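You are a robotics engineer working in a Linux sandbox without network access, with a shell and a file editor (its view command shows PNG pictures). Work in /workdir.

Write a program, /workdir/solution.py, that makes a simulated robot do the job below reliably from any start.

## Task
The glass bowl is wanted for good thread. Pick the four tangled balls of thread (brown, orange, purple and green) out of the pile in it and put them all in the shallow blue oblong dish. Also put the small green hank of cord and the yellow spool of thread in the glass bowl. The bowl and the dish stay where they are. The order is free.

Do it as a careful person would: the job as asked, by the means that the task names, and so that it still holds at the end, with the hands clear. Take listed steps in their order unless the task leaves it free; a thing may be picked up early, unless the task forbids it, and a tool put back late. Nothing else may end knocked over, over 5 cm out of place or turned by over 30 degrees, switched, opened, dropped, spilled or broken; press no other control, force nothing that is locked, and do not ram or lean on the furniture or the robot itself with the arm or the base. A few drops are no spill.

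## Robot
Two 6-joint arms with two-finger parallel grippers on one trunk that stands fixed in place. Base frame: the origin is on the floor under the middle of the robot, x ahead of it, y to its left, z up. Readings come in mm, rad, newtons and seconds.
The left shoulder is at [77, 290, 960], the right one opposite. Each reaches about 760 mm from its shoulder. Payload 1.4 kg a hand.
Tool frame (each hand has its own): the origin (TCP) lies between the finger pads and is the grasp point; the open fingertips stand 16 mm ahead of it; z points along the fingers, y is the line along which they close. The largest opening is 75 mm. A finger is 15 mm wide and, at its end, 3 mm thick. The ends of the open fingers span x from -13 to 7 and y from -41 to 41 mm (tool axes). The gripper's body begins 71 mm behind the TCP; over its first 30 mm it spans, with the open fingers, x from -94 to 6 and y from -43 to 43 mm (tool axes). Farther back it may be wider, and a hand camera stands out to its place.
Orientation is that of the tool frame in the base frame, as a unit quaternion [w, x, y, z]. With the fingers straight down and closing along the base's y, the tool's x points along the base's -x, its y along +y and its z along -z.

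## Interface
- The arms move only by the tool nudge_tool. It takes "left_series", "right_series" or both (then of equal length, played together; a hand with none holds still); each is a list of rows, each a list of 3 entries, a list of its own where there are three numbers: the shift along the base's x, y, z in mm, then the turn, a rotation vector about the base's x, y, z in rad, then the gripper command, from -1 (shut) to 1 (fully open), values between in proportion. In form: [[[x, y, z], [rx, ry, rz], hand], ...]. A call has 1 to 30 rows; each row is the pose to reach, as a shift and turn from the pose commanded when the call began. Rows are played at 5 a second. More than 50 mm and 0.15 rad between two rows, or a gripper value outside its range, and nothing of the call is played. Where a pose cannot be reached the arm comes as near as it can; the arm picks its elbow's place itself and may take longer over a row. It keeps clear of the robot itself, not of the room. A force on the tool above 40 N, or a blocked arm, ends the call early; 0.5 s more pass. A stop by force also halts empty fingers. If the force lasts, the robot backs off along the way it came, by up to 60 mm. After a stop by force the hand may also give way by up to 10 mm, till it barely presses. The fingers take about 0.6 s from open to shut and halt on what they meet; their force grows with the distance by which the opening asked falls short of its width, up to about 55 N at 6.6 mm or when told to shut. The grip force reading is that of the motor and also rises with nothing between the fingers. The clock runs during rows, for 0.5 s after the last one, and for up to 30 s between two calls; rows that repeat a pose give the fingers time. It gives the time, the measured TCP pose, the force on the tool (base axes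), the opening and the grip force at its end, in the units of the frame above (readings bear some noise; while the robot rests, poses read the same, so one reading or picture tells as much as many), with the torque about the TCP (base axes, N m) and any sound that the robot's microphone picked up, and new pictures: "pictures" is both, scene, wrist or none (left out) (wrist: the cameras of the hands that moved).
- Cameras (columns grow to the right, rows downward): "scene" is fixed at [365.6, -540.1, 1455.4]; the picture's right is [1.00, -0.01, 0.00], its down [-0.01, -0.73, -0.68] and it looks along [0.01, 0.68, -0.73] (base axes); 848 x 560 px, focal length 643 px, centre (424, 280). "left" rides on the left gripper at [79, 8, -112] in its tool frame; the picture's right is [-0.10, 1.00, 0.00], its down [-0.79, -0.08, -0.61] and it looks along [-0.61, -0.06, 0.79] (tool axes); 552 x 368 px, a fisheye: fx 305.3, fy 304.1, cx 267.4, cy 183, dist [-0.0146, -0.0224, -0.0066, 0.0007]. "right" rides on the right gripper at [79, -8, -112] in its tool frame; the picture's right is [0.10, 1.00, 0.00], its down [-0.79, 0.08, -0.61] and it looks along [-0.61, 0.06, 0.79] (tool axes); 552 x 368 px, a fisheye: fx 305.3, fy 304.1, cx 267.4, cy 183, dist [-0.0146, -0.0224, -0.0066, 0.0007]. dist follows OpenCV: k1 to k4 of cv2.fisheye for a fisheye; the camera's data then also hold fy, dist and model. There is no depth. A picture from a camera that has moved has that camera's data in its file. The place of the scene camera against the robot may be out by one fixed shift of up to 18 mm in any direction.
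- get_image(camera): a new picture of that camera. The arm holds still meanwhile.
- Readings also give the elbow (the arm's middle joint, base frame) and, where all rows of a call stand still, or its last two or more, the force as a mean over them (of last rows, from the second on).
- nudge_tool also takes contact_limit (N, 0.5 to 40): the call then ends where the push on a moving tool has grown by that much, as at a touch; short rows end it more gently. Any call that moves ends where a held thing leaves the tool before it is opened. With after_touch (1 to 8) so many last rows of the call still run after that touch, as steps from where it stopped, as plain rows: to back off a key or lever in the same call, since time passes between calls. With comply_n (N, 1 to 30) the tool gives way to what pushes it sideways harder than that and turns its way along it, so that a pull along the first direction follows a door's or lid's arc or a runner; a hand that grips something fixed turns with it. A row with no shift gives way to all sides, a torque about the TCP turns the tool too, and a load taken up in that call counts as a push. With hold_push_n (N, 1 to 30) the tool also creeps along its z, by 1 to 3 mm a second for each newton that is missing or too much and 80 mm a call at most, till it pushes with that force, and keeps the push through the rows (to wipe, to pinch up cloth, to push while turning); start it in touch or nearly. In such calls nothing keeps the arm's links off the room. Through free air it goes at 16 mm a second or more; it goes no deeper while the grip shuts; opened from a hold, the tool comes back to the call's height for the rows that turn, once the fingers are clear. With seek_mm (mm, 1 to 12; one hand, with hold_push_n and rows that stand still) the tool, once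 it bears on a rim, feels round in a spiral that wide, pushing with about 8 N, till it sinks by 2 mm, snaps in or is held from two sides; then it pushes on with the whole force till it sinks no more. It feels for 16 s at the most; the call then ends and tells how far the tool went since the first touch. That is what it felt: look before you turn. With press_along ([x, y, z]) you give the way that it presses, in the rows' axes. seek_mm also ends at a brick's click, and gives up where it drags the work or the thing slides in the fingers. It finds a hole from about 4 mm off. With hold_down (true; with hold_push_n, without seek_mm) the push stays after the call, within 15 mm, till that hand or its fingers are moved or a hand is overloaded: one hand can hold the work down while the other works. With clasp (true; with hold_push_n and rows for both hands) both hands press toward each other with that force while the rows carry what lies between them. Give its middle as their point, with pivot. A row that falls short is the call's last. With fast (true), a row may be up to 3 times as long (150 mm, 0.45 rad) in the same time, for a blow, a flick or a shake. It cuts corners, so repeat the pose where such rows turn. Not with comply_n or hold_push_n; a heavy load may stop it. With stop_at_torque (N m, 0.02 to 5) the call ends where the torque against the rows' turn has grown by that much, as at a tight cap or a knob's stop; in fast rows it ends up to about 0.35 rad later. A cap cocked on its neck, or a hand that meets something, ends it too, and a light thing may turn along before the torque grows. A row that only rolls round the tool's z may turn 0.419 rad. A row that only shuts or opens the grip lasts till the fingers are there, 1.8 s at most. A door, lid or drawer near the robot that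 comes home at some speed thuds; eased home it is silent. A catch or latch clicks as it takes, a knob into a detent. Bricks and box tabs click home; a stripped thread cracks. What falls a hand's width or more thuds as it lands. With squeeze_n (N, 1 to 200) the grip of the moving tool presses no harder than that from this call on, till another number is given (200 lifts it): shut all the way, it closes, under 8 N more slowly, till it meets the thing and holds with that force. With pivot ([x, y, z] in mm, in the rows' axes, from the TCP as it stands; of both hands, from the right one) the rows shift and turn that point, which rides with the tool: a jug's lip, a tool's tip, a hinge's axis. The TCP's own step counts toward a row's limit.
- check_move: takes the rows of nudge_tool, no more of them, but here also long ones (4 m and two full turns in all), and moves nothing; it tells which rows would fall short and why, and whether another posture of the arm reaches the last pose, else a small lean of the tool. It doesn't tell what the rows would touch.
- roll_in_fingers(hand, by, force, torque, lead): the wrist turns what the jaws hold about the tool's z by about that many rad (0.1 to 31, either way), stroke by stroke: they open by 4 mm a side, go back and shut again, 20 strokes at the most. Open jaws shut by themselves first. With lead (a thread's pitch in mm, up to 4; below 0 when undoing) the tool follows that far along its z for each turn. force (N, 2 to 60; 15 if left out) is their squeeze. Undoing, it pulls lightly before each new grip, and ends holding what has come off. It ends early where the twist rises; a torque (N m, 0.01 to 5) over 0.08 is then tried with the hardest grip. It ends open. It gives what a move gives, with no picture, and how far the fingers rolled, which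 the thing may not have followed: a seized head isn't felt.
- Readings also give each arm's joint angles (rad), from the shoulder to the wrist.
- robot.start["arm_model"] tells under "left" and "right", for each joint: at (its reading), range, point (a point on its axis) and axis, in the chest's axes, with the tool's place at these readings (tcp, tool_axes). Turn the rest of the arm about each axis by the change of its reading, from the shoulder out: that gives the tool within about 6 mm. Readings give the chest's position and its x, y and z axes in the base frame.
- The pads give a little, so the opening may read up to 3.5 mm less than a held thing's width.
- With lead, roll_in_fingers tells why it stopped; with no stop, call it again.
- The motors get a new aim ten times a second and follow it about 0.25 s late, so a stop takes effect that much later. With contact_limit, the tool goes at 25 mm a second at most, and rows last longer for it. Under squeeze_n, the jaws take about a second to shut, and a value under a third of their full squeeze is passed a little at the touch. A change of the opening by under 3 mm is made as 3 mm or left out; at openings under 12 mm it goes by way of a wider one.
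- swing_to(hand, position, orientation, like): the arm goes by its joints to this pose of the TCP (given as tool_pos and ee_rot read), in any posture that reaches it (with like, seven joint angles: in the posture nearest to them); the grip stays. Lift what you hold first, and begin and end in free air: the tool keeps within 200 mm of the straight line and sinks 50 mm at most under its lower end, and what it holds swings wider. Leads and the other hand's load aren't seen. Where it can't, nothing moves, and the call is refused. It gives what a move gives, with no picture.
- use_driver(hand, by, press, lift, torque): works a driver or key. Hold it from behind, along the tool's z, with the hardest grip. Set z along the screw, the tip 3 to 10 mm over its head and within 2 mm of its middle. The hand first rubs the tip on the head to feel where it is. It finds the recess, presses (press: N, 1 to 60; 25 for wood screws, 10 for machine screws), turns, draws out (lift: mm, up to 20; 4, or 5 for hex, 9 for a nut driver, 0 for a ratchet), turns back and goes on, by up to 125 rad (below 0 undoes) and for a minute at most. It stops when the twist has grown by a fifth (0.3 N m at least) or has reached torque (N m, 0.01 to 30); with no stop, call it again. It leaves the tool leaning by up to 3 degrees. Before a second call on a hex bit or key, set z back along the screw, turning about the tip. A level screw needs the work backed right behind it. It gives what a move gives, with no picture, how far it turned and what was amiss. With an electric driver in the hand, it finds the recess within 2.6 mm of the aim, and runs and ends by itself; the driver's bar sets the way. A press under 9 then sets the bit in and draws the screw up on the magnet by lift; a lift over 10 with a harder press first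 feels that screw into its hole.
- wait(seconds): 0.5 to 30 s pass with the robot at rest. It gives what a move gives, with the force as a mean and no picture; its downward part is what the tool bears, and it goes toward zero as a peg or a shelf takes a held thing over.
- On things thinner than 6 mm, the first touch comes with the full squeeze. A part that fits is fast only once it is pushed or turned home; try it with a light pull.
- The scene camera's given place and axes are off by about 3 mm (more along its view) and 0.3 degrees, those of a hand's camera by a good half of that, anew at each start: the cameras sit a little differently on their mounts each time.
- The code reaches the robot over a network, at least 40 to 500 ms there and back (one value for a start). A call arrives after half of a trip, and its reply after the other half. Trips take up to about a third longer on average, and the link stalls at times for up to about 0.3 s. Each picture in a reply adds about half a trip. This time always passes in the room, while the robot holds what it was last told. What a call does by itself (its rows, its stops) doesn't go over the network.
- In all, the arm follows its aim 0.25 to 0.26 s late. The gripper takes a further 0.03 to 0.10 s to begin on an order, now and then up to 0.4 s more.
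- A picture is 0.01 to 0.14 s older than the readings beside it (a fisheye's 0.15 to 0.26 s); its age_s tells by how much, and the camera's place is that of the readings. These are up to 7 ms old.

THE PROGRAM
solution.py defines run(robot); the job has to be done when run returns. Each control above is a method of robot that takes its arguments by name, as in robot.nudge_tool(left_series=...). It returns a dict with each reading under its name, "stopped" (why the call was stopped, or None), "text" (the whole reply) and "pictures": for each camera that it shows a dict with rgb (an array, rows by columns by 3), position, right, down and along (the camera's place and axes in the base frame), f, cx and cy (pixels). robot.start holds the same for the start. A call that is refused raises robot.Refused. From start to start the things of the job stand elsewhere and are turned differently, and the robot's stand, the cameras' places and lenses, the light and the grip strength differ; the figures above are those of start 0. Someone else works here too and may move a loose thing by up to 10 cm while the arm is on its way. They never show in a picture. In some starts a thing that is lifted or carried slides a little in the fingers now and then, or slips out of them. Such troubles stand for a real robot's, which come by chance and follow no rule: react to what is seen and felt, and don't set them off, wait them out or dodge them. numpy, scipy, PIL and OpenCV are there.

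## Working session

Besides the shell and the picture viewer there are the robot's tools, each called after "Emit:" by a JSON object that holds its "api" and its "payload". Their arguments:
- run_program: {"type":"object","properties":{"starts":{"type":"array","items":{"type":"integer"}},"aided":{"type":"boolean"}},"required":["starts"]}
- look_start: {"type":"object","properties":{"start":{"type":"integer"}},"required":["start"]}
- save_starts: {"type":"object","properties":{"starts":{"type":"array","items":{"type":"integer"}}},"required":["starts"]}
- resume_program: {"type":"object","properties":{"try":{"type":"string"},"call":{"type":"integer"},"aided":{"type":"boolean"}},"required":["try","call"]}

Start 0 reads:
t: 0.0
left_tool_pos: [301.7, 140.8, 984.8]
left_ee_rot: [-0.003, 0.002, 1.0, 0.006]
left_force: [0.7, -0.2, -0.4]
left_wrist_torque: [0.03, -0.01, 0.0]
left_opening: 74.9
left_gripper_force: 0.1
left_joint angles: [0.513, 0.218, 0.0, 1.564, 1.368, 1.58, 0.51]
left_elbow: [127.0, 262.1, 1218.0]
right_tool_pos: [264.3, -70.4, 985.4]
right_ee_rot: [0.003, -0.001, 1.0, 0.001]
right_force: [-0.1, 1.0, -0.1]
right_wrist_torque: [-0.02, 0.02, -0.02]
right_opening: 74.9
right_gripper_force: 0.1
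right_joint angles: [0.749, 0.25, 0.0, 1.522, 1.365, 1.574, 0.745]
right_elbow: [122.0, -242.0, 1216.0]
chest position: [-0.2, -0.0, 959.9]
chest axes: [[1.0, 0.0, 0.0], [0.0, 1.0, 0.0], [0.0, 0.0, 1.0]]
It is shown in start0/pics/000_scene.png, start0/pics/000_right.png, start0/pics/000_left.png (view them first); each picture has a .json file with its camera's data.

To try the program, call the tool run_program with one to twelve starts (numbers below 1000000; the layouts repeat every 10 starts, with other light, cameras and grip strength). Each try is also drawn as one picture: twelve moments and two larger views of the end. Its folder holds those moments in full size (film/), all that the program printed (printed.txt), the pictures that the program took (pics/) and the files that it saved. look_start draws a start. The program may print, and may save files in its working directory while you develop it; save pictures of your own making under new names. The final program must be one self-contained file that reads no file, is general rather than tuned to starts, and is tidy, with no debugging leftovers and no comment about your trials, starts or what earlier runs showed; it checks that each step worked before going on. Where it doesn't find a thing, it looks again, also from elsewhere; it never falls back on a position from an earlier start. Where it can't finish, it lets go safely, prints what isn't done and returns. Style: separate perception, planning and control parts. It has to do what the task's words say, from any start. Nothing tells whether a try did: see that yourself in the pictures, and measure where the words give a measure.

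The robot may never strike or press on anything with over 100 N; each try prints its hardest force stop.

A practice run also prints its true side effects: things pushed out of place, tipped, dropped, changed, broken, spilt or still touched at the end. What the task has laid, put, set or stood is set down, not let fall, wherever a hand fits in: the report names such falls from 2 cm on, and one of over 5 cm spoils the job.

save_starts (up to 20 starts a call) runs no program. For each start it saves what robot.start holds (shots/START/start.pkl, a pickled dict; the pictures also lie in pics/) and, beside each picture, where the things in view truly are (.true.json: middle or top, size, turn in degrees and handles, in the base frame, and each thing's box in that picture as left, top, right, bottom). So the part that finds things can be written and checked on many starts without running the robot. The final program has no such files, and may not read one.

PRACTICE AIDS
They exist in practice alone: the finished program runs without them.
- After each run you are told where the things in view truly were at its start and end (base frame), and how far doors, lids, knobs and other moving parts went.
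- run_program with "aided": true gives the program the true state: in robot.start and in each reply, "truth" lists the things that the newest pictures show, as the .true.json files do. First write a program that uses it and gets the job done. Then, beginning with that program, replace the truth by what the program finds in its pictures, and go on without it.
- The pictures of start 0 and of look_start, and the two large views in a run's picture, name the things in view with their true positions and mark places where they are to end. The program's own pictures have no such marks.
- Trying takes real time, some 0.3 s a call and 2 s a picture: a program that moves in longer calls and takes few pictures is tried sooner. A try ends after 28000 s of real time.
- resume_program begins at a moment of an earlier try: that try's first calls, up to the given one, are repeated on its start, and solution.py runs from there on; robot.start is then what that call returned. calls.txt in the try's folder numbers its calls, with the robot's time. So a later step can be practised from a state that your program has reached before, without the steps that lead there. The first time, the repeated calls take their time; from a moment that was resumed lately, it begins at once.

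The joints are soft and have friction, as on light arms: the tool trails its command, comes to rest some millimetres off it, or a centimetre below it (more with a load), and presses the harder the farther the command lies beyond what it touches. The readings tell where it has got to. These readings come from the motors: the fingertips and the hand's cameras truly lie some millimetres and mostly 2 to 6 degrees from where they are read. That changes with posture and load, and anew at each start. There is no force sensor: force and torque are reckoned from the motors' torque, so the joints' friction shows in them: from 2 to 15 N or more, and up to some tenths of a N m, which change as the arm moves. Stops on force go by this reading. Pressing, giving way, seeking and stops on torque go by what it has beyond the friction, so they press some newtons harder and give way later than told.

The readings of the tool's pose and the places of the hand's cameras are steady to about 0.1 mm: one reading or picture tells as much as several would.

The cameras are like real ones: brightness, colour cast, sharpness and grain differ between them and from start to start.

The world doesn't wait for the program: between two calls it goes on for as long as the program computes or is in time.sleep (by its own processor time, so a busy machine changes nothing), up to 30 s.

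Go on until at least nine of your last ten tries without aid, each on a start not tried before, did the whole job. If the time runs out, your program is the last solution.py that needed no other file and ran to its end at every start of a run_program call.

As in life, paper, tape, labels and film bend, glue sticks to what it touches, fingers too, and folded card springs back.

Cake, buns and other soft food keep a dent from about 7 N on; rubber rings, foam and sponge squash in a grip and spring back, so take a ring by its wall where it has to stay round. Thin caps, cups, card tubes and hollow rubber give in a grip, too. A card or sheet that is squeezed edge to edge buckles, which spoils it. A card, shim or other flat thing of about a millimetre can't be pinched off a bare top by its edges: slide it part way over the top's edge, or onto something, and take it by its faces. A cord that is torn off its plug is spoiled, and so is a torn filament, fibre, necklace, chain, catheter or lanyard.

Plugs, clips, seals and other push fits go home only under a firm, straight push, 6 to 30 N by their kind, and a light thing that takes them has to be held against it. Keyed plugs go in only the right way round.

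```bash
cd /workdir; ls -laR . | head -50; cat start0/pics/*.json; nproc; free -g; python3 -c "import cv2, scipy, numpy; print(cv2.__version__, scipy.__version__, numpy.__version__)"; pip list 2>/dev/null
```

```text
.:
total 16
drwxr-xr-x  4 agent agent 4096 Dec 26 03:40 .
drwxr-xr-x 22 root  root  4096 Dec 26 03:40 ..
drwxr-xr-x  2 agent agent 4096 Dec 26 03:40 pics
drwxr-xr-x  3 agent agent 4096 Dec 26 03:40 start0

./pics:
total 8
drwxr-xr-x 2 agent agent 4096 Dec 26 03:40 .
drwxr-xr-x 4 agent agent 4096 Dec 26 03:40 ..

./start0:
total 12
drwxr-xr-x 3 agent agent 4096 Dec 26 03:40 .
drwxr-xr-x 4 agent agent 4096 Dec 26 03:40 ..
drwxr-xr-x 2 agent agent 4096 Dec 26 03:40 pics

./start0/pics:
total 1360
drwxr-xr-x 2 agent agent   4096 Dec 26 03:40 .
drwxr-xr-x 3 agent agent   4096 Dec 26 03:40 ..
-rw-r--r-- 1 agent agent    270 Jan  1  1970 000_left.json
-rw-r--r-- 1 agent agent 282992 Jan  1  1970 000_left.png
-rw-r--r-- 1 agent agent    273 Jan  1  1970 000_right.json
-rw-r--r-- 1 agent agent 327195 Jan  1  1970 000_right.png
-rw-r--r-- 1 agent agent    193 Jan  1  1970 000_scene.json
-rw-r--r-- 1 agent agent 753936 Jan  1  1970 000_scene.png
{"position": [223.8, 147.1, 1095.9], "right": [0.1, 0.9949, 0.012], "down": [0.7899, -0.0867, 0.6071], "along": [0.605, -0.0512, -0.7946], "f": 305.3, "cx": 267.4, "cy": 183.0, "fy": 304.1, "dist": [-0.0146, -0.0224, -0.0066, 0.0007], "model": "fisheye", "age_s": 0.186}{"position": [183.9, -78.2, 1097.0], "right": [-0.1004, 0.995, 0.0004], "down": [0.7832, 0.0788, 0.6167], "along": [0.6135, 0.0622, -0.7872], "f": 305.3, "cx": 267.4, "cy": 183.0, "fy": 304.1, "dist": [-0.0146, -0.0224, -0.0066, 0.0007], "model": "fisheye", "age_s": 0.169}{"position": [365.6, -540.1, 1455.4], "right": [0.9999, -0.0146, 0.0], "down": [-0.0107, -0.73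, -0.6833], "along": [0.01, 0.6832, -0.7301], "f": 643.1, "cx": 424.0, "cy": 280.0, "age_s": 0.101}2
               total        used        free      shared  buff/cache   available
Mem:               3           0           3           0           0           3
Swap:              0           0           0
4.12.0 1.16.1 2.3.5
```

View /workdir/start0/pics/000_scene.png

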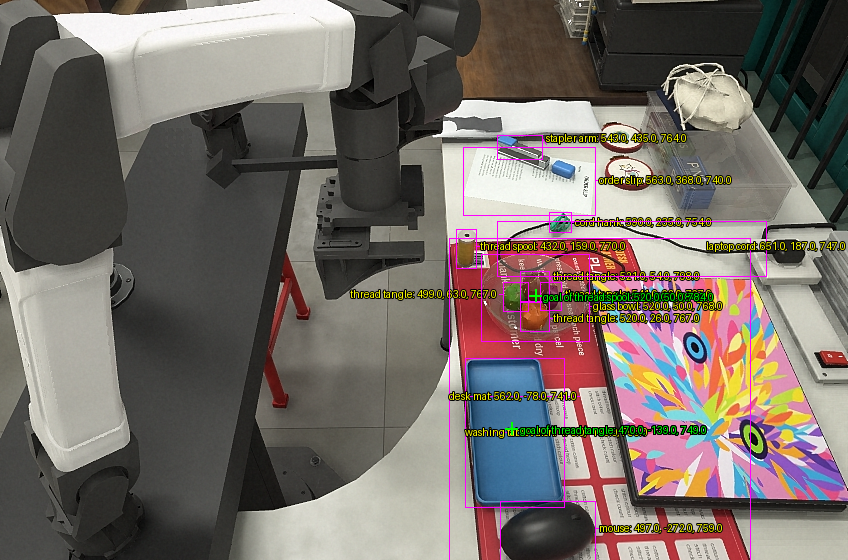

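View /workdir/start0/pics/000_right.png

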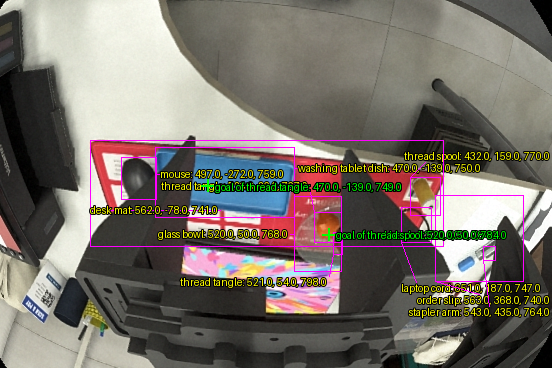

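View /workdir/start0/pics/000_left.png

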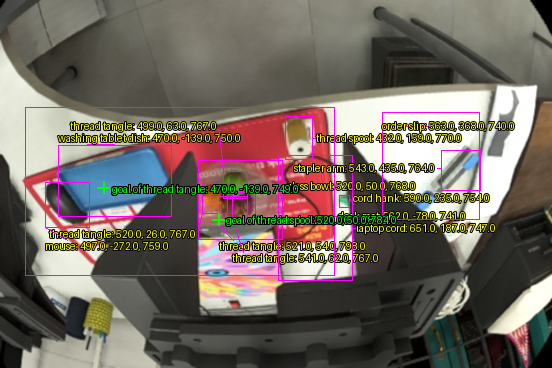

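Emit:
{"api": "save_starts", "payload": {"starts": [0,1,2,3,4,5,6,7,8,9,10,11,12,13,14,15,16,17,18,19]}}

```text
shots/0: start.pkl, pics/000_scene.true.json, pics/000_right.true.json, pics/000_left.true.json
shots/1: start.pkl, pics/000_scene.true.json, pics/000_right.true.json, pics/000_left.true.json
shots/2: start.pkl, pics/000_scene.true.json, pics/000_right.true.json, pics/000_left.true.json
shots/3: start.pkl, pics/000_scene.true.json, pics/000_right.true.json, pics/000_left.true.json
shots/4: start.pkl, pics/000_scene.true.json, pics/000_right.true.json, pics/000_left.true.json
shots/5: start.pkl, pics/000_scene.true.json, pics/000_right.true.json, pics/000_left.true.json
shots/6: start.pkl, pics/000_scene.true.json, pics/000_right.true.json, pics/000_left.true.json
shots/7: start.pkl, pics/000_scene.true.json, pics/000_right.true.json, pics/000_left.true.json
shots/8: start.pkl, pics/000_scene.true.json, pics/000_right.true.json, pics/000_left.true.json
shots/9: start.pkl, pics/000_scene.true.json, pics/000_right.true.json, pics/000_left.true.json
shots/10: start.pkl, pics/000_scene.true.json, pics/000_right.true.json, pics/000_left.true.json
shots/11: start.pkl, pics/000_scene.true.json, pics/000_right.true.json, pics/000_left.true.json
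shots/12: start.pkl, pics/000_scene.true.json, pics/000_right.true.json, pics/000_left.true.json
shots/13: start.pkl, pics/000_scene.true.json, pics/000_right.true.json, pics/000_left.true.json
shots/14: start.pkl, pics/000_scene.true.json, pics/000_right.true.json, pics/000_left.true.json
shots/15: start.pkl, pics/000_scene.true.json, pics/000_right.true.json, pics/000_left.true.json
shots/16: start.pkl, pics/000_scene.true.json, pics/000_right.true.json, pics/000_left.true.json
shots/17: start.pkl, pics/000_scene.true.json, pics/000_right.true.json, pics/000_left.true.json
shots/18: start.pkl, pics/000_scene.true.json, pics/000_right.true.json, pics/000_left.true.json
shots/19: start.pkl, pics/000_scene.true.json, pics/000_right.true.json, pics/000_left.true.json
```

```bash
cd /workdir; ls -R shots/0; cat shots/0/pics/000_scene.true.json; python3 -c "
import pickle
d=pickle.load(open('shots/0/start.pkl','rb'))
for k,v in d.items():
    if k=='pictures':
        for c,p in v.items(): print(c,{a:(b if a!='rgb' else b.shape) for a,b in p.items()})
    else: print(k,repr(v))
"
```

```text
shots/0:
pics
start.pkl

shots/0/pics:
000_left.json
000_left.png
000_left.true.json
000_right.json
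000_right.png
000_right.true.json
000_scene.json
000_scene.png
000_scene.true.json
{"time_s": 0.0, "things": [{"name": "thread tangle", "centre": [521.0, 54.0, 798.0], "size": [33.0, 36.0, 36.0], "yaw": -93.0, "tilt": 13, "foot_top_z": [776.0, 820.0], "box": [520, 271, 549, 302]}, {"name": "washing tablet dish", "centre": [470.0, -139.0, 750.0], "size": [200.0, 100.0, 15.0], "yaw": -90.0, "tilt": 0, "foot_top_z": [742.0, 757.0], "box": [465, 358, 564, 507]}, {"name": "thread tangle", "centre": [520.0, 26.0, 767.0], "size": [34.0, 35.0, 36.0], "yaw": -90.0, "tilt": 0, "foot_top_z": [749.0, 785.0], "box": [520, 301, 549, 332]}, {"name": "thread tangle", "centre": [541.0, 62.0, 767.0], "size": [35.0, 35.0, 35.0], "yaw": -90.0, "tilt": 0, "foot_top_z": [749.0, 785.0], "box": [540, 282, 561, 310]}, {"name": "thread tangle", "centre": [499.0, 63.0, 767.0], "size": [36.0, 35.0, 36.0], "yaw": -90.0, "tilt": 0, "foot_top_z": [749.0, 785.0], "box": [503, 282, 528, 311]}, {"name": "cord hank", "centre": [590.0, 235.0, 754.0], "size": [50.0, 28.0, 22.0], "yaw": -160.0, "tilt": 10, "foot_top_z": [740.0, 768.0], "box": [549, 212, 571, 232]}, {"name": "glass bowl", "centre": [520.0, 50.0, 768.0], "size": [150.0, 146.0, 51.0], "yaw": -90.0, "tilt": 0, "foot_top_z": [742.0, 794.0], "box": [481, 254, 589, 341]}, {"name": "thread spool", "centre": [432.0, 159.0, 770.0], "size": [28.0, 27.0, 56.0], "yaw": -160.0, "tilt": 0, "foot_top_z": [742.0, 798.0], "box": [456, 229, 476, 268]}, {"name": "mouse", "centre": [497.0, -272.0, 759.0], "size": [62.0, 103.0, 34.0], "yaw": -76.0, "tilt": 0, "foot_top_z": [742.0, 776.0], "box": [500, 501, 595, 560]}, {"name": "desk mat", "centre": [562.0, -78.0, 741.0], "size": [570.0, 295.0, 2.0], "yaw": -88.0, "tilt": 0, "foot_top_z": [740.0, 742.0], "box": [449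, 238, 750, 560]}, {"name": "laptop cord", "centre": [651.0, 187.0, 747.0], "corners": [[885.0, 135.0, 784.0], [525.0, 223.0, 743.0], [489.0, 155.0, 745.0], [885.0, 135.0, 784.0]], "top_z": 784.0, "box": [497, 221, 766, 276]}, {"name": "order slip", "centre": [563.0, 368.0, 740.0], "corners": [[687.0, 413.0, 740.0], [474.0, 466.0, 740.0], [438.0, 323.0, 740.0], [652.0, 270.0, 740.0]], "top_z": 742.0, "own_corners": [[474.0, 466.0, 740.0], [438.0, 323.0, 740.0], [652.0, 270.0, 740.0], [687.0, 413.0, 740.0]], "lies_open": 1.0, "box": [463, 147, 595, 215]}, {"name": "stapler arm", "centre": [543.0, 435.0, 764.0], "handles": [[522.0, 449.0, 771.0]], "moves": "turns", "axis": [-0.57, -0.82, 0.0], "pivot": [589.0, 402.0, 760.0], "now": -0.0, "shut_open": [0.0, 7.0], "box": [497, 135, 542, 159]}]}stopped None
text 't: 0.0\nleft_tool_pos: [301.7, 140.8, 984.8]\nleft_ee_rot: [-0.003, 0.002, 1.0, 0.006]\nleft_force: [0.7, -0.2, -0.4]\nleft_wrist_torque: [0.03, -0.01, 0.0]\nleft_opening: 74.9\nleft_gripper_force: 0.1\nleft_joint angles: [0.513, 0.218, 0.0, 1.564, 1.368, 1.58, 0.51]\nleft_elbow: [127.0, 262.1, 1218.0]\nright_tool_pos: [264.3, -70.4, 985.4]\nright_ee_rot: [0.003, -0.001, 1.0, 0.001]\nright_force: [-0.1, 1.0, -0.1]\nright_wrist_torque: [-0.02, 0.02, -0.02]\nright_opening: 74.9\nright_gripper_force: 0.1\nright_joint angles: [0.749, 0.25, 0.0, 1.522, 1.365, 1.574, 0.745]\nright_elbow: [122.0, -242.0, 1216.0]\nchest position: [-0.2, -0.0, 959.9]\nchest axes: [[1.0, 0.0, 0.0], [0.0, 1.0, 0.0], [0.0, 0.0, 1.0]]'
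t 0.0
left_tool_pos [301.7, 140.8, 984.8]
left_ee_rot [-0.003, 0.002, 1.0, 0.006]
left_force [0.7, -0.2, -0.4]
left_wrist_torque [0.03, -0.01, 0.0]
left_opening 74.9
left_gripper_force 0.1
left_joint angles [0.513, 0.218, 0.0, 1.564, 1.368, 1.58, 0.51]
left_elbow [127.0, 262.1, 1218.0]
right_tool_pos [264.3, -70.4, 985.4]
right_ee_rot [0.003, -0.001, 1.0, 0.001]
right_force [-0.1, 1.0, -0.1]
right_wrist_torque [-0.02, 0.02, -0.02]
right_opening 74.9
right_gripper_force 0.1
right_joint angles [0.749, 0.25, 0.0, 1.522, 1.365, 1.574, 0.745]
right_elbow [122.0, -242.0, 1216.0]
chest position [-0.2, -0.0, 959.9]
chest axes [[1.0, 0.0, 0.0], [0.0, 1.0, 0.0], [0.0, 0.0, 1.0]]
scene {'position': array([ 365.6, -540.1, 1455.4]), 'right': array([ 0.9999, -0.0146,  0.    ]), 'down': array([-0.0107, -0.73  , -0.6833]), 'along': array([ 0.01  ,  0.6832, -0.7301]), 'f': 643.1, 'cx': 424.0, 'cy': 280.0, 'age_s': 0.101, 'rgb': (560, 848, 3)}
right {'position': array([ 183.9,  -78.2, 1097. ]), 'right': array([-1.004e-01,  9.950e-01,  4.000e-04]), 'down': array([0.7832, 0.0788, 0.6167]), 'along': array([ 0.6135,  0.0622, -0.7872]), 'f': 305.3, 'cx': 267.4, 'cy': 183.0, 'fy': 304.1, 'dist': array([-0.0146, -0.0224, -0.0066,  0.0007]), 'model': 'fisheye', 'age_s': 0.169, 'rgb': (368, 552, 3)}
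left {'position': array([ 223.8,  147.1, 1095.9]), 'right': array([0.1   , 0.9949, 0.012 ]), 'down': array([ 0.7899, -0.0867,  0.6071]), 'along': array([ 0.605 , -0.0512, -0.7946]), 'f': 305.3, 'cx': 267.4, 'cy': 183.0, 'fy': 304.1, 'dist': array([-0.0146, -0.0224, -0.0066,  0.0007]), 'model': 'fisheye', 'age_s': 0.186, 'rgb': (368, 552, 3)}
arm_model {'left': {'at': [0.51278, 0.21886, 0.0, 1.56382, 1.36904, 1.57917, 0.50999], 'range': [[-2.58309, 3.01942], [-1.53589, 2.05949], [0.0, 0.0], [0.03491, 3.05433], [-1.53589, 1.53589], [0.03491, 3.10669], [-2.05949, 2.05949]], 'point': [[60.0, 300.0, -40.9], [77.4, 290.2, 0.0], [77.4, 290.2, 0.0], [127.4, 262.0, 257.7], [347.1, 138.4, 264.8], [380.9, 119.4, 190.4], [346.3, 139.2, 155.5]], 'axis': [[0.0, 0.0, -1.0], [0.4906, 0.8714, 0.0], [0.0, 0.0, 0.0], [0.4906, 0.8714, 0.0], [0.4906, 0.8714, 0.0], [0.8714, -0.4905, -0.0103], [0.0048, -0.0124, 0.9999]], 'slides': [False, False, False, False, False, False, False], 'tcp': [301.6, 140.9, 24.7], 'tool_axes': [[-1.0, 0.0028, 0.0049], [0.0029, 0.9999, 0.0124], [-0.0048, 0.0124, -0.9999]]}, 'right': {'at': [0.74857, 0.24888, 0.0, 1.5221, 1.36555, 1.57429, 0.74595], 'range': [[-2.58309, 3.01942], [-1.53589, 2.05949], [0.0, 0.0], [0.03491, 3.05433], [-1.53589, 1.53589], [0.03491, 3.10669], [-2.05949, 2.05949]], 'point': [[60.0, -300.0, -40.9], [74.6, -286.4, 0.0], [74.6, -286.4, 0.0], [122.3, -242.1, 255.9], [307.0, -70.6, 265.9], [336.2, -43.5, 192.1], [307.5, -70.3, 156.6]], 'axis': [[0.0, 0.0, 1.0], [-0.6805, 0.7327, 0.0], [0.0, 0.0, 0.0], [-0.6805, 0.7327, 0.0], [-0.6805, 0.7327, 0.0], [-0.7327, -0.6805, -0.0051], [0.006, 0.0009, -1.0]], 'slides': [False, False, False, False, False, False, False], 'tcp': [264.3, -70.3, 25.4], 'tool_axes': [[-1.0, -0.0025, -0.006], [-0.0025, 1.0, 0.0009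], [0.006, 0.0009, -1.0]]}}
```

View /workdir/shots/0/pics/000_scene.png

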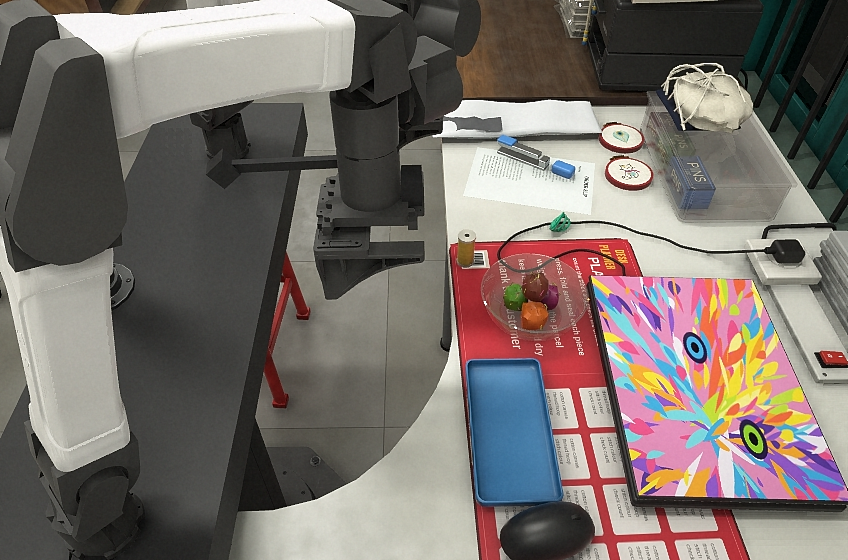

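```bash
cd /workdir; mkdir -p dev; cat > dev/list.py <<'E'
import json,pickle,sys
import numpy as np
for s in range(20):
    d=pickle.load(open(f'shots/{s}/start.pkl','rb'))
    things={}
    print('== start',s, 'L',d['left_tool_pos'],'R',d['right_tool_pos'],'chest',d['chest position'],'cam',d['pictures']['scene']['position'],d['pictures']['scene']['along'],d['pictures']['scene']['f'])
    seen=set()
    for c in ['scene','left','right']:
        for t in json.load(open(f'shots/{s}/pics/000_{c}.true.json'))['things']:
            k=(t['name'],tuple(t['centre']))
            if k in seen: continue
            seen.add(k)
            if s<10 or t['name'] in('glass bowl','cord hank'):
              if t['name'] not in('order slip','stapler arm','desk mat'):
                print('  ',c[0],t['name'],t['centre'],t.get('size'),t.get('yaw'),t.get('tilt'),t.get('foot_top_z'))
E
python3 dev/list.py
python3 -c "
import cv2,numpy as np
ims=[cv2.imread(f'shots/{s}/pics/000_scene.png') for s in range(20)]
for k in range(0,12,4):
    a=ims[k:k+4]
    cv2.imwrite(f'dev/m{k}.png',np.vstack([np.hstack(a[:2]),np.hstack(a[2:])]))
"
```

```text
== start 0 L [301.7, 140.8, 984.8] R [264.3, -70.4, 985.4] chest [-0.2, -0.0, 959.9] cam [ 365.6 -540.1 1455.4] [ 0.01    0.6832 -0.7301] 643.1
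   s thread tangle [521.0, 54.0, 798.0] [33.0, 36.0, 36.0] -93.0 13 [776.0, 820.0]
   s washing tablet dish [470.0, -139.0, 750.0] [200.0, 100.0, 15.0] -90.0 0 [742.0, 757.0]
   s thread tangle [520.0, 26.0, 767.0] [34.0, 35.0, 36.0] -90.0 0 [749.0, 785.0]
   s thread tangle [541.0, 62.0, 767.0] [35.0, 35.0, 35.0] -90.0 0 [749.0, 785.0]
   s thread tangle [499.0, 63.0, 767.0] [36.0, 35.0, 36.0] -90.0 0 [749.0, 785.0]
   s cord hank [590.0, 235.0, 754.0] [50.0, 28.0, 22.0] -160.0 10 [740.0, 768.0]
   s glass bowl [520.0, 50.0, 768.0] [150.0, 146.0, 51.0] -90.0 0 [742.0, 794.0]
   s thread spool [432.0, 159.0, 770.0] [28.0, 27.0, 56.0] -160.0 0 [742.0, 798.0]
   s mouse [497.0, -272.0, 759.0] [62.0, 103.0, 34.0] -76.0 0 [742.0, 776.0]
   s laptop cord [651.0, 187.0, 747.0] None None None None
== start 1 L [335.7, 209.0, 985.0] R [316.7, -106.5, 985.8] chest [-0.0, 0.0, 960.1] cam [ 655.2 -400.1 1495.4] [-0.3469  0.4678 -0.8129] 637.4
   s thread tangle [521.0, 54.0, 798.0] [33.0, 36.0, 36.0] -93.0 13 [776.0, 820.0]
   s washing tablet dish [470.0, -139.0, 750.0] [200.0, 100.0, 15.0] -90.0 0 [742.0, 757.0]
   s thread tangle [520.0, 26.0, 767.0] [34.0, 35.0, 36.0] -90.0 0 [749.0, 785.0]
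   s thread tangle [541.0, 62.0, 767.0] [35.0, 35.0, 35.0] -90.0 0 [749.0, 785.0]
   s thread tangle [499.0, 62.0, 767.0] [36.0, 35.0, 36.0] -90.0 0 [749.0, 785.0]
   s cord hank [509.0, 165.0, 754.0] [50.0, 28.0, 22.0] 139.0 5 [742.0, 767.0]
   s glass bowl [520.0, 50.0, 768.0] [150.0, 146.0, 51.0] -90.0 0 [742.0, 794.0]
   s thread spool [430.0, 157.0, 770.0] [28.0, 27.0, 56.0] 82.0 0 [742.0, 798.0]
   s mouse [497.0, -272.0, 759.0] [62.0, 103.0, 34.0] -76.0 0 [742.0, 776.0]
   s stapler [555.0, 426.0, 750.0] [22.0, 100.0, 20.0] -125.0 0 [740.0, 760.0]
   s laptop cord [651.0, 186.0, 747.0] None None None None
   s chalk holder [622.0, 382.0, 750.0] [40.0, 24.0, 20.0] -35.0 0 [740.0, 760.0]
   s printer output tray [405.0, -471.0, 761.0] None None None None
== start 2 L [284.3, 174.3, 1029.6] R [260.1, -81.7, 984.9] chest [-0.1, 0.2, 960.0] cam [1011.8  170.  1270.6] [-0.8102 -0.257  -0.5268] 766.7
   s thread tangle [521.0, 54.0, 798.0] [33.0, 36.0, 36.0] -93.0 13 [776.0, 820.0]
   s washing tablet dish [470.0, -139.0, 750.0] [200.0, 100.0, 15.0] -90.0 0 [742.0, 757.0]
   s thread tangle [520.0, 26.0, 767.0] [34.0, 35.0, 36.0] -90.0 0 [749.0, 785.0]
   s thread tangle [541.0, 62.0, 767.0] [35.0, 35.0, 35.0] -90.0 0 [749.0, 785.0]
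   s thread tangle [499.0, 62.0, 767.0] [36.0, 35.0, 36.0] -90.0 0 [749.0, 785.0]
   s cord hank [524.0, 171.0, 753.0] [50.0, 28.0, 22.0] 132.0 0 [742.0, 764.0]
   s glass bowl [520.0, 50.0, 768.0] [150.0, 146.0, 51.0] -90.0 0 [742.0, 794.0]
   s thread spool [445.0, 173.0, 770.0] [28.0, 27.0, 56.0] 174.0 0 [742.0, 798.0]
   s mouse [497.0, -272.0, 759.0] [62.0, 103.0, 34.0] -76.0 0 [742.0, 776.0]
== start 3 L [292.8, 159.0, 985.1] R [241.8, -123.3, 1032.5] chest [0.0, 0.1, 960.0] cam [ 775.  -383.9 1500.1] [-0.4189  0.4335 -0.7979] 588.7
   s thread tangle [571.0, 4.0, 798.0] [33.0, 36.0, 36.0] -93.0 13 [776.0, 820.0]
   s washing tablet dish [520.0, -189.0, 750.0] [200.0, 100.0, 15.0] -90.0 0 [742.0, 757.0]
   s thread tangle [570.0, -24.0, 767.0] [34.0, 35.0, 36.0] -90.0 0 [749.0, 785.0]
   s thread tangle [591.0, 12.0, 767.0] [35.0, 35.0, 35.0] -90.0 0 [749.0, 785.0]
   s thread tangle [549.0, 12.0, 767.0] [36.0, 35.0, 36.0] -90.0 0 [749.0, 785.0]
   s cord hank [583.0, 135.0, 753.0] [50.0, 28.0, 22.0] -103.0 0 [742.0, 764.0]
   s glass bowl [570.0, 0.0, 768.0] [150.0, 146.0, 51.0] -90.0 0 [742.0, 794.0]
   s thread spool [498.0, 137.0, 770.0] [28.0, 27.0, 56.0] -24.0 0 [742.0, 798.0]
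== start 4 L [326.3, 217.0, 984.1] R [265.6, -65.3, 1006.7] chest [0.1, 0.0, 960.0] cam [ 866.9 -316.3 1459.3] [-0.5606  0.4146 -0.7169] 650.8
   s thread tangle [521.0, 54.0, 798.0] [33.0, 36.0, 36.0] -93.0 13 [776.0, 820.0]
   s washing tablet dish [470.0, -139.0, 750.0] [200.0, 100.0, 15.0] -90.0 0 [742.0, 757.0]
   s thread tangle [520.0, 26.0, 767.0] [34.0, 35.0, 36.0] -90.0 0 [749.0, 785.0]
   s thread tangle [541.0, 62.0, 767.0] [35.0, 35.0, 35.0] -90.0 0 [749.0, 785.0]
   s thread tangle [499.0, 63.0, 767.0] [36.0, 35.0, 36.0] -90.0 0 [749.0, 785.0]
   s cord hank [647.0, 123.0, 761.0] [50.0, 28.0, 22.0] 11.0 81 [742.0, 780.0]
   s glass bowl [520.0, 50.0, 768.0] [150.0, 146.0, 51.0] -90.0 0 [742.0, 794.0]
   s thread spool [432.0, 186.0, 770.0] [28.0, 27.0, 56.0] -100.0 0 [742.0, 798.0]
   s mouse [497.0, -272.0, 759.0] [62.0, 103.0, 34.0] -76.0 0 [742.0, 776.0]
   s stapler [555.0, 426.0, 750.0] [22.0, 100.0, 20.0] -125.0 0 [740.0, 760.0]
   s laptop cord [651.0, 186.0, 747.0] None None None None
   s chalk holder [622.0, 382.0, 750.0] [40.0, 24.0, 20.0] -35.0 0 [740.0, 760.0]
== start 5 L [301.6, 140.3, 985.5] R [307.0, -128.5, 984.9] chest [0.1, 0.0, 960.1] cam [ 808.6 -348.4 1433.9] [-0.5167  0.4495 -0.7287] 627.2
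   s thread tangle [521.0, 54.0, 798.0] [33.0, 36.0, 36.0] -93.0 13 [776.0, 820.0]
   s washing tablet dish [470.0, -139.0, 750.0] [200.0, 100.0, 15.0] -90.0 0 [742.0, 757.0]
   s thread tangle [520.0, 26.0, 767.0] [34.0, 35.0, 36.0] -90.0 0 [749.0, 785.0]
   s thread tangle [541.0, 62.0, 767.0] [35.0, 35.0, 35.0] -90.0 0 [749.0, 785.0]
   s thread tangle [499.0, 62.0, 767.0] [36.0, 35.0, 36.0] -90.0 0 [749.0, 785.0]
   s cord hank [470.0, 182.0, 756.0] [50.0, 28.0, 22.0] -106.0 90 [742.0, 770.0]
   s glass bowl [520.0, 50.0, 768.0] [150.0, 146.0, 51.0] -90.0 0 [742.0, 794.0]
   s thread spool [443.0, 150.0, 770.0] [28.0, 27.0, 56.0] 89.0 0 [742.0, 798.0]
   s mouse [497.0, -272.0, 759.0] [62.0, 103.0, 34.0] -76.0 0 [742.0, 776.0]
   s printer output tray [405.0, -471.0, 761.0] None None None None
   s laptop cord [651.0, 186.0, 747.0] None None None None
== start 6 L [304.8, 139.3, 985.4] R [306.6, -130.7, 1016.6] chest [-0.1, -0.1, 960.2] cam [ 851.2 -533.5 1281.3] [-0.5623  0.6229 -0.544 ] 650.2
   s thread tangle [521.0, 4.0, 798.0] [33.0, 36.0, 36.0] -93.0 13 [776.0, 820.0]
   s washing tablet dish [470.0, -189.0, 750.0] [200.0, 100.0, 15.0] -90.0 0 [742.0, 757.0]
   s thread tangle [520.0, -24.0, 767.0] [34.0, 35.0, 36.0] -90.0 0 [749.0, 785.0]
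   s thread tangle [541.0, 12.0, 767.0] [35.0, 35.0, 35.0] -90.0 0 [749.0, 785.0]
   s thread tangle [499.0, 12.0, 767.0] [36.0, 35.0, 36.0] -90.0 0 [749.0, 785.0]
   s cord hank [571.0, 164.0, 756.0] [50.0, 28.0, 22.0] -17.0 95 [740.0, 771.0]
   s glass bowl [520.0, 0.0, 768.0] [150.0, 146.0, 51.0] -90.0 0 [742.0, 794.0]
   s thread spool [424.0, 128.0, 770.0] [28.0, 27.0, 56.0] 89.0 0 [742.0, 798.0]
   s mouse [497.0, -322.0, 759.0] [62.0, 103.0, 34.0] -76.0 0 [742.0, 776.0]
   s laptop cord [651.0, 136.0, 747.0] None None None None
   s stapler [555.0, 376.0, 750.0] [22.0, 100.0, 20.0] -125.0 0 [740.0, 760.0]
   s chalk holder [622.0, 332.0, 750.0] [40.0, 24.0, 20.0] -35.0 0 [740.0, 760.0]
== start 7 L [342.3, 267.1, 984.9] R [261.5, -75.2, 985.6] chest [0.2, -0.2, 959.9] cam [ 716.   530.5 1439.8] [-0.3439 -0.5976 -0.7243] 729.7
   s thread tangle [571.0, 104.0, 798.0] [33.0, 36.0, 36.0] -93.0 13 [776.0, 820.0]
   s washing tablet dish [520.0, -89.0, 750.0] [200.0, 100.0, 15.0] -90.0 0 [742.0, 757.0]
   s thread tangle [570.0, 76.0, 767.0] [34.0, 35.0, 36.0] -90.0 0 [749.0, 785.0]
   s thread tangle [591.0, 112.0, 767.0] [35.0, 35.0, 35.0] -90.0 0 [749.0, 785.0]
   s thread tangle [549.0, 113.0, 767.0] [36.0, 35.0, 36.0] -90.0 0 [749.0, 785.0]
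   s cord hank [661.0, 169.0, 753.0] [50.0, 28.0, 22.0] -155.0 180 [742.0, 764.0]
   s glass bowl [570.0, 100.0, 768.0] [150.0, 146.0, 51.0] -90.0 0 [742.0, 794.0]
   s thread spool [485.0, 230.0, 770.0] [28.0, 27.0, 56.0] -28.0 0 [742.0, 798.0]
   s mouse [547.0, -222.0, 759.0] [62.0, 103.0, 34.0] -76.0 0 [742.0, 776.0]
   s stapler [605.0, 476.0, 750.0] [22.0, 100.0, 20.0] -125.0 0 [740.0, 760.0]
   s laptop cord [701.0, 236.0, 747.0] None None None None
   s chalk holder [672.0, 432.0, 750.0] [40.0, 24.0, 20.0] -35.0 0 [740.0, 760.0]
== start 8 L [301.0, 143.0, 985.6] R [253.9, -102.3, 1023.3] chest [-0.3, -0.0, 960.1] cam [ 865.3   97.9 1509.4] [-0.5531 -0.1238 -0.8239] 769.3
   s thread tangle [521.0, 54.0, 798.0] [33.0, 36.0, 36.0] -93.0 13 [776.0, 820.0]
   s washing tablet dish [470.0, -139.0, 750.0] [200.0, 100.0, 15.0] -90.0 0 [742.0, 757.0]
   s thread tangle [520.0, 26.0, 767.0] [34.0, 35.0, 36.0] -90.0 0 [749.0, 785.0]
   s thread tangle [541.0, 62.0, 767.0] [35.0, 35.0, 35.0] -90.0 0 [749.0, 785.0]
   s thread tangle [499.0, 62.0, 767.0] [36.0, 35.0, 36.0] -90.0 0 [749.0, 785.0]
   s cord hank [559.0, 233.0, 755.0] [50.0, 28.0, 22.0] 136.0 176 [742.0, 768.0]
   s glass bowl [520.0, 50.0, 768.0] [150.0, 146.0, 51.0] -90.0 0 [742.0, 794.0]
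   s thread spool [440.0, 161.0, 770.0] [28.0, 27.0, 56.0] 120.0 0 [742.0, 798.0]
   s mouse [497.0, -272.0, 759.0] [62.0, 103.0, 34.0] -76.0 0 [742.0, 776.0]
   s laptop cord [651.0, 186.0, 747.0] None None None None
   s stapler [555.0, 426.0, 750.0] [22.0, 100.0, 20.0] -125.0 0 [740.0, 760.0]
== start 9 L [307.0, 127.4, 985.9] R [312.9, -117.4, 985.8] chest [0.1, 0.1, 959.9] cam [1020.4   34.9 1288.9] [-0.8178 -0.1457 -0.5568] 748.4
   s thread tangle [521.0, 4.0, 798.0] [33.0, 36.0, 36.0] -93.0 13 [776.0, 820.0]
   s washing tablet dish [470.0, -189.0, 750.0] [200.0, 100.0, 15.0] -90.0 0 [742.0, 757.0]
   s thread tangle [520.0, -24.0, 767.0] [34.0, 35.0, 36.0] -90.0 0 [749.0, 785.0]
   s thread tangle [541.0, 12.0, 767.0] [35.0, 35.0, 35.0] -90.0 0 [749.0, 785.0]
   s thread tangle [499.0, 12.0, 767.0] [36.0, 35.0, 36.0] -90.0 0 [749.0, 785.0]
   s cord hank [564.0, 114.0, 757.0] [50.0, 28.0, 22.0] 106.0 8 [742.0, 772.0]
   s glass bowl [520.0, 0.0, 768.0] [150.0, 146.0, 51.0] -90.0 0 [742.0, 794.0]
   s thread spool [441.0, 112.0, 770.0] [28.0, 27.0, 56.0] 90.0 0 [742.0, 798.0]
   s mouse [497.0, -322.0, 759.0] [62.0, 103.0, 34.0] -76.0 0 [742.0, 776.0]
   s laptop cord [651.0, 136.0, 747.0] None None None None
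   s stapler [555.0, 376.0, 750.0] [22.0, 100.0, 20.0] -125.0 0 [740.0, 760.0]
   s chalk holder [622.0, 332.0, 750.0] [40.0, 24.0, 20.0] -35.0 0 [740.0, 760.0]
== start 10 L [323.3, 225.0, 1011.1] R [261.6, -80.4, 985.4] chest [-0.0, 0.0, 960.1] cam [ 553.7  426.9 1547. ] [-0.1516 -0.4955 -0.8553] 638.2
   s cord hank [590.0, 235.0, 754.0] [50.0, 28.0, 22.0] -160.0 10 [740.0, 768.0]
   s glass bowl [520.0, 50.0, 768.0] [150.0, 146.0, 51.0] -90.0 0 [742.0, 794.0]
== start 11 L [290.4, 162.3, 1017.9] R [265.4, -64.8, 985.3] chest [0.0, -0.2, 960.1] cam [ 762.4 -233.3 1518.1] [-0.4883  0.3053 -0.8176] 619.9
   s cord hank [509.0, 165.0, 754.0] [50.0, 28.0, 22.0] 139.0 5 [742.0, 767.0]
   s glass bowl [520.0, 50.0, 768.0] [150.0, 146.0, 51.0] -90.0 0 [742.0, 794.0]
== start 12 L [292.7, 161.0, 984.6] R [267.7, -55.1, 1009.8] chest [0.0, -0.2, 960.0] cam [ 824.6 -355.6 1413.3] [-0.5404  0.4392 -0.7176] 670.6
   s cord hank [524.0, 171.0, 753.0] [50.0, 28.0, 22.0] 132.0 0 [742.0, 764.0]
   s glass bowl [520.0, 50.0, 768.0] [150.0, 146.0, 51.0] -90.0 0 [742.0, 794.0]
== start 13 L [301.3, 140.1, 1008.9] R [306.3, -134.2, 985.5] chest [-0.1, 0.1, 960.0] cam [ 635.7  415.7 1451. ] [-0.3221 -0.559  -0.7641] 639.2
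   s cord hank [583.0, 135.0, 753.0] [50.0, 28.0, 22.0] -103.0 0 [742.0, 764.0]
   s glass bowl [570.0, 0.0, 768.0] [150.0, 146.0, 51.0] -90.0 0 [742.0, 794.0]
== start 14 L [288.2, 166.6, 984.5] R [261.1, -78.7, 985.3] chest [0.1, -0.1, 959.9] cam [ 323.3 -644.5 1338.8] [ 0.089   0.814  -0.5741] 672.6
   s cord hank [647.0, 123.0, 761.0] [50.0, 28.0, 22.0] 11.0 81 [742.0, 780.0]
   s glass bowl [520.0, 50.0, 768.0] [150.0, 146.0, 51.0] -90.0 0 [742.0, 794.0]
== start 15 L [327.9, 218.8, 985.0] R [265.8, -58.4, 985.6] chest [0.0, -0.2, 960.0] cam [ 825.2 -117.8 1516.5] [-0.5656  0.1903 -0.8024] 688.4
   s cord hank [470.0, 182.0, 756.0] [50.0, 28.0, 22.0] -106.0 90 [742.0, 770.0]
   s glass bowl [520.0, 50.0, 768.0] [150.0, 146.0, 51.0] -90.0 0 [742.0, 794.0]
== start 16 L [305.4, 138.1, 985.4] R [311.1, -119.6, 986.2] chest [-0.1, 0.1, 960.0] cam [ 970.3  -10.7 1404.9] [-0.7292 -0.0531 -0.6822] 734.2
   s cord hank [571.0, 164.0, 756.0] [50.0, 28.0, 22.0] -17.0 95 [740.0, 771.0]
   s glass bowl [520.0, 0.0, 768.0] [150.0, 146.0, 51.0] -90.0 0 [742.0, 794.0]
== start 17 L [329.4, 216.3, 985.1] R [260.2, -79.9, 985.3] chest [-0.0, -0.1, 960.1] cam [1005.1  343.4 1360. ] [-0.664  -0.3677 -0.6511] 732.2
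   s cord hank [661.0, 169.0, 753.0] [50.0, 28.0, 22.0] -155.0 180 [742.0, 764.0]
   s glass bowl [570.0, 100.0, 768.0] [150.0, 146.0, 51.0] -90.0 0 [742.0, 794.0]
== start 18 L [281.6, 178.4, 1021.7] R [266.4, -62.9, 984.9] chest [-0.1, 0.2, 960.0] cam [ 977.7   54.  1404.5] [-0.7396 -0.0596 -0.6704] 738.0
   s cord hank [559.0, 233.0, 755.0] [50.0, 28.0, 22.0] 136.0 176 [742.0, 768.0]
   s glass bowl [520.0, 50.0, 768.0] [150.0, 146.0, 51.0] -90.0 0 [742.0, 794.0]
== start 19 L [313.4, 117.1, 985.5] R [294.8, -157.8, 985.0] chest [0.1, 0.0, 960.2] cam [ 880.   272.6 1350.3] [-0.6452 -0.4139 -0.6422] 672.0
   s cord hank [564.0, 114.0, 757.0] [50.0, 28.0, 22.0] 106.0 8 [742.0, 772.0]
   s glass bowl [520.0, 0.0, 768.0] [150.0, 146.0, 51.0] -90.0 0 [742.0, 794.0]
```

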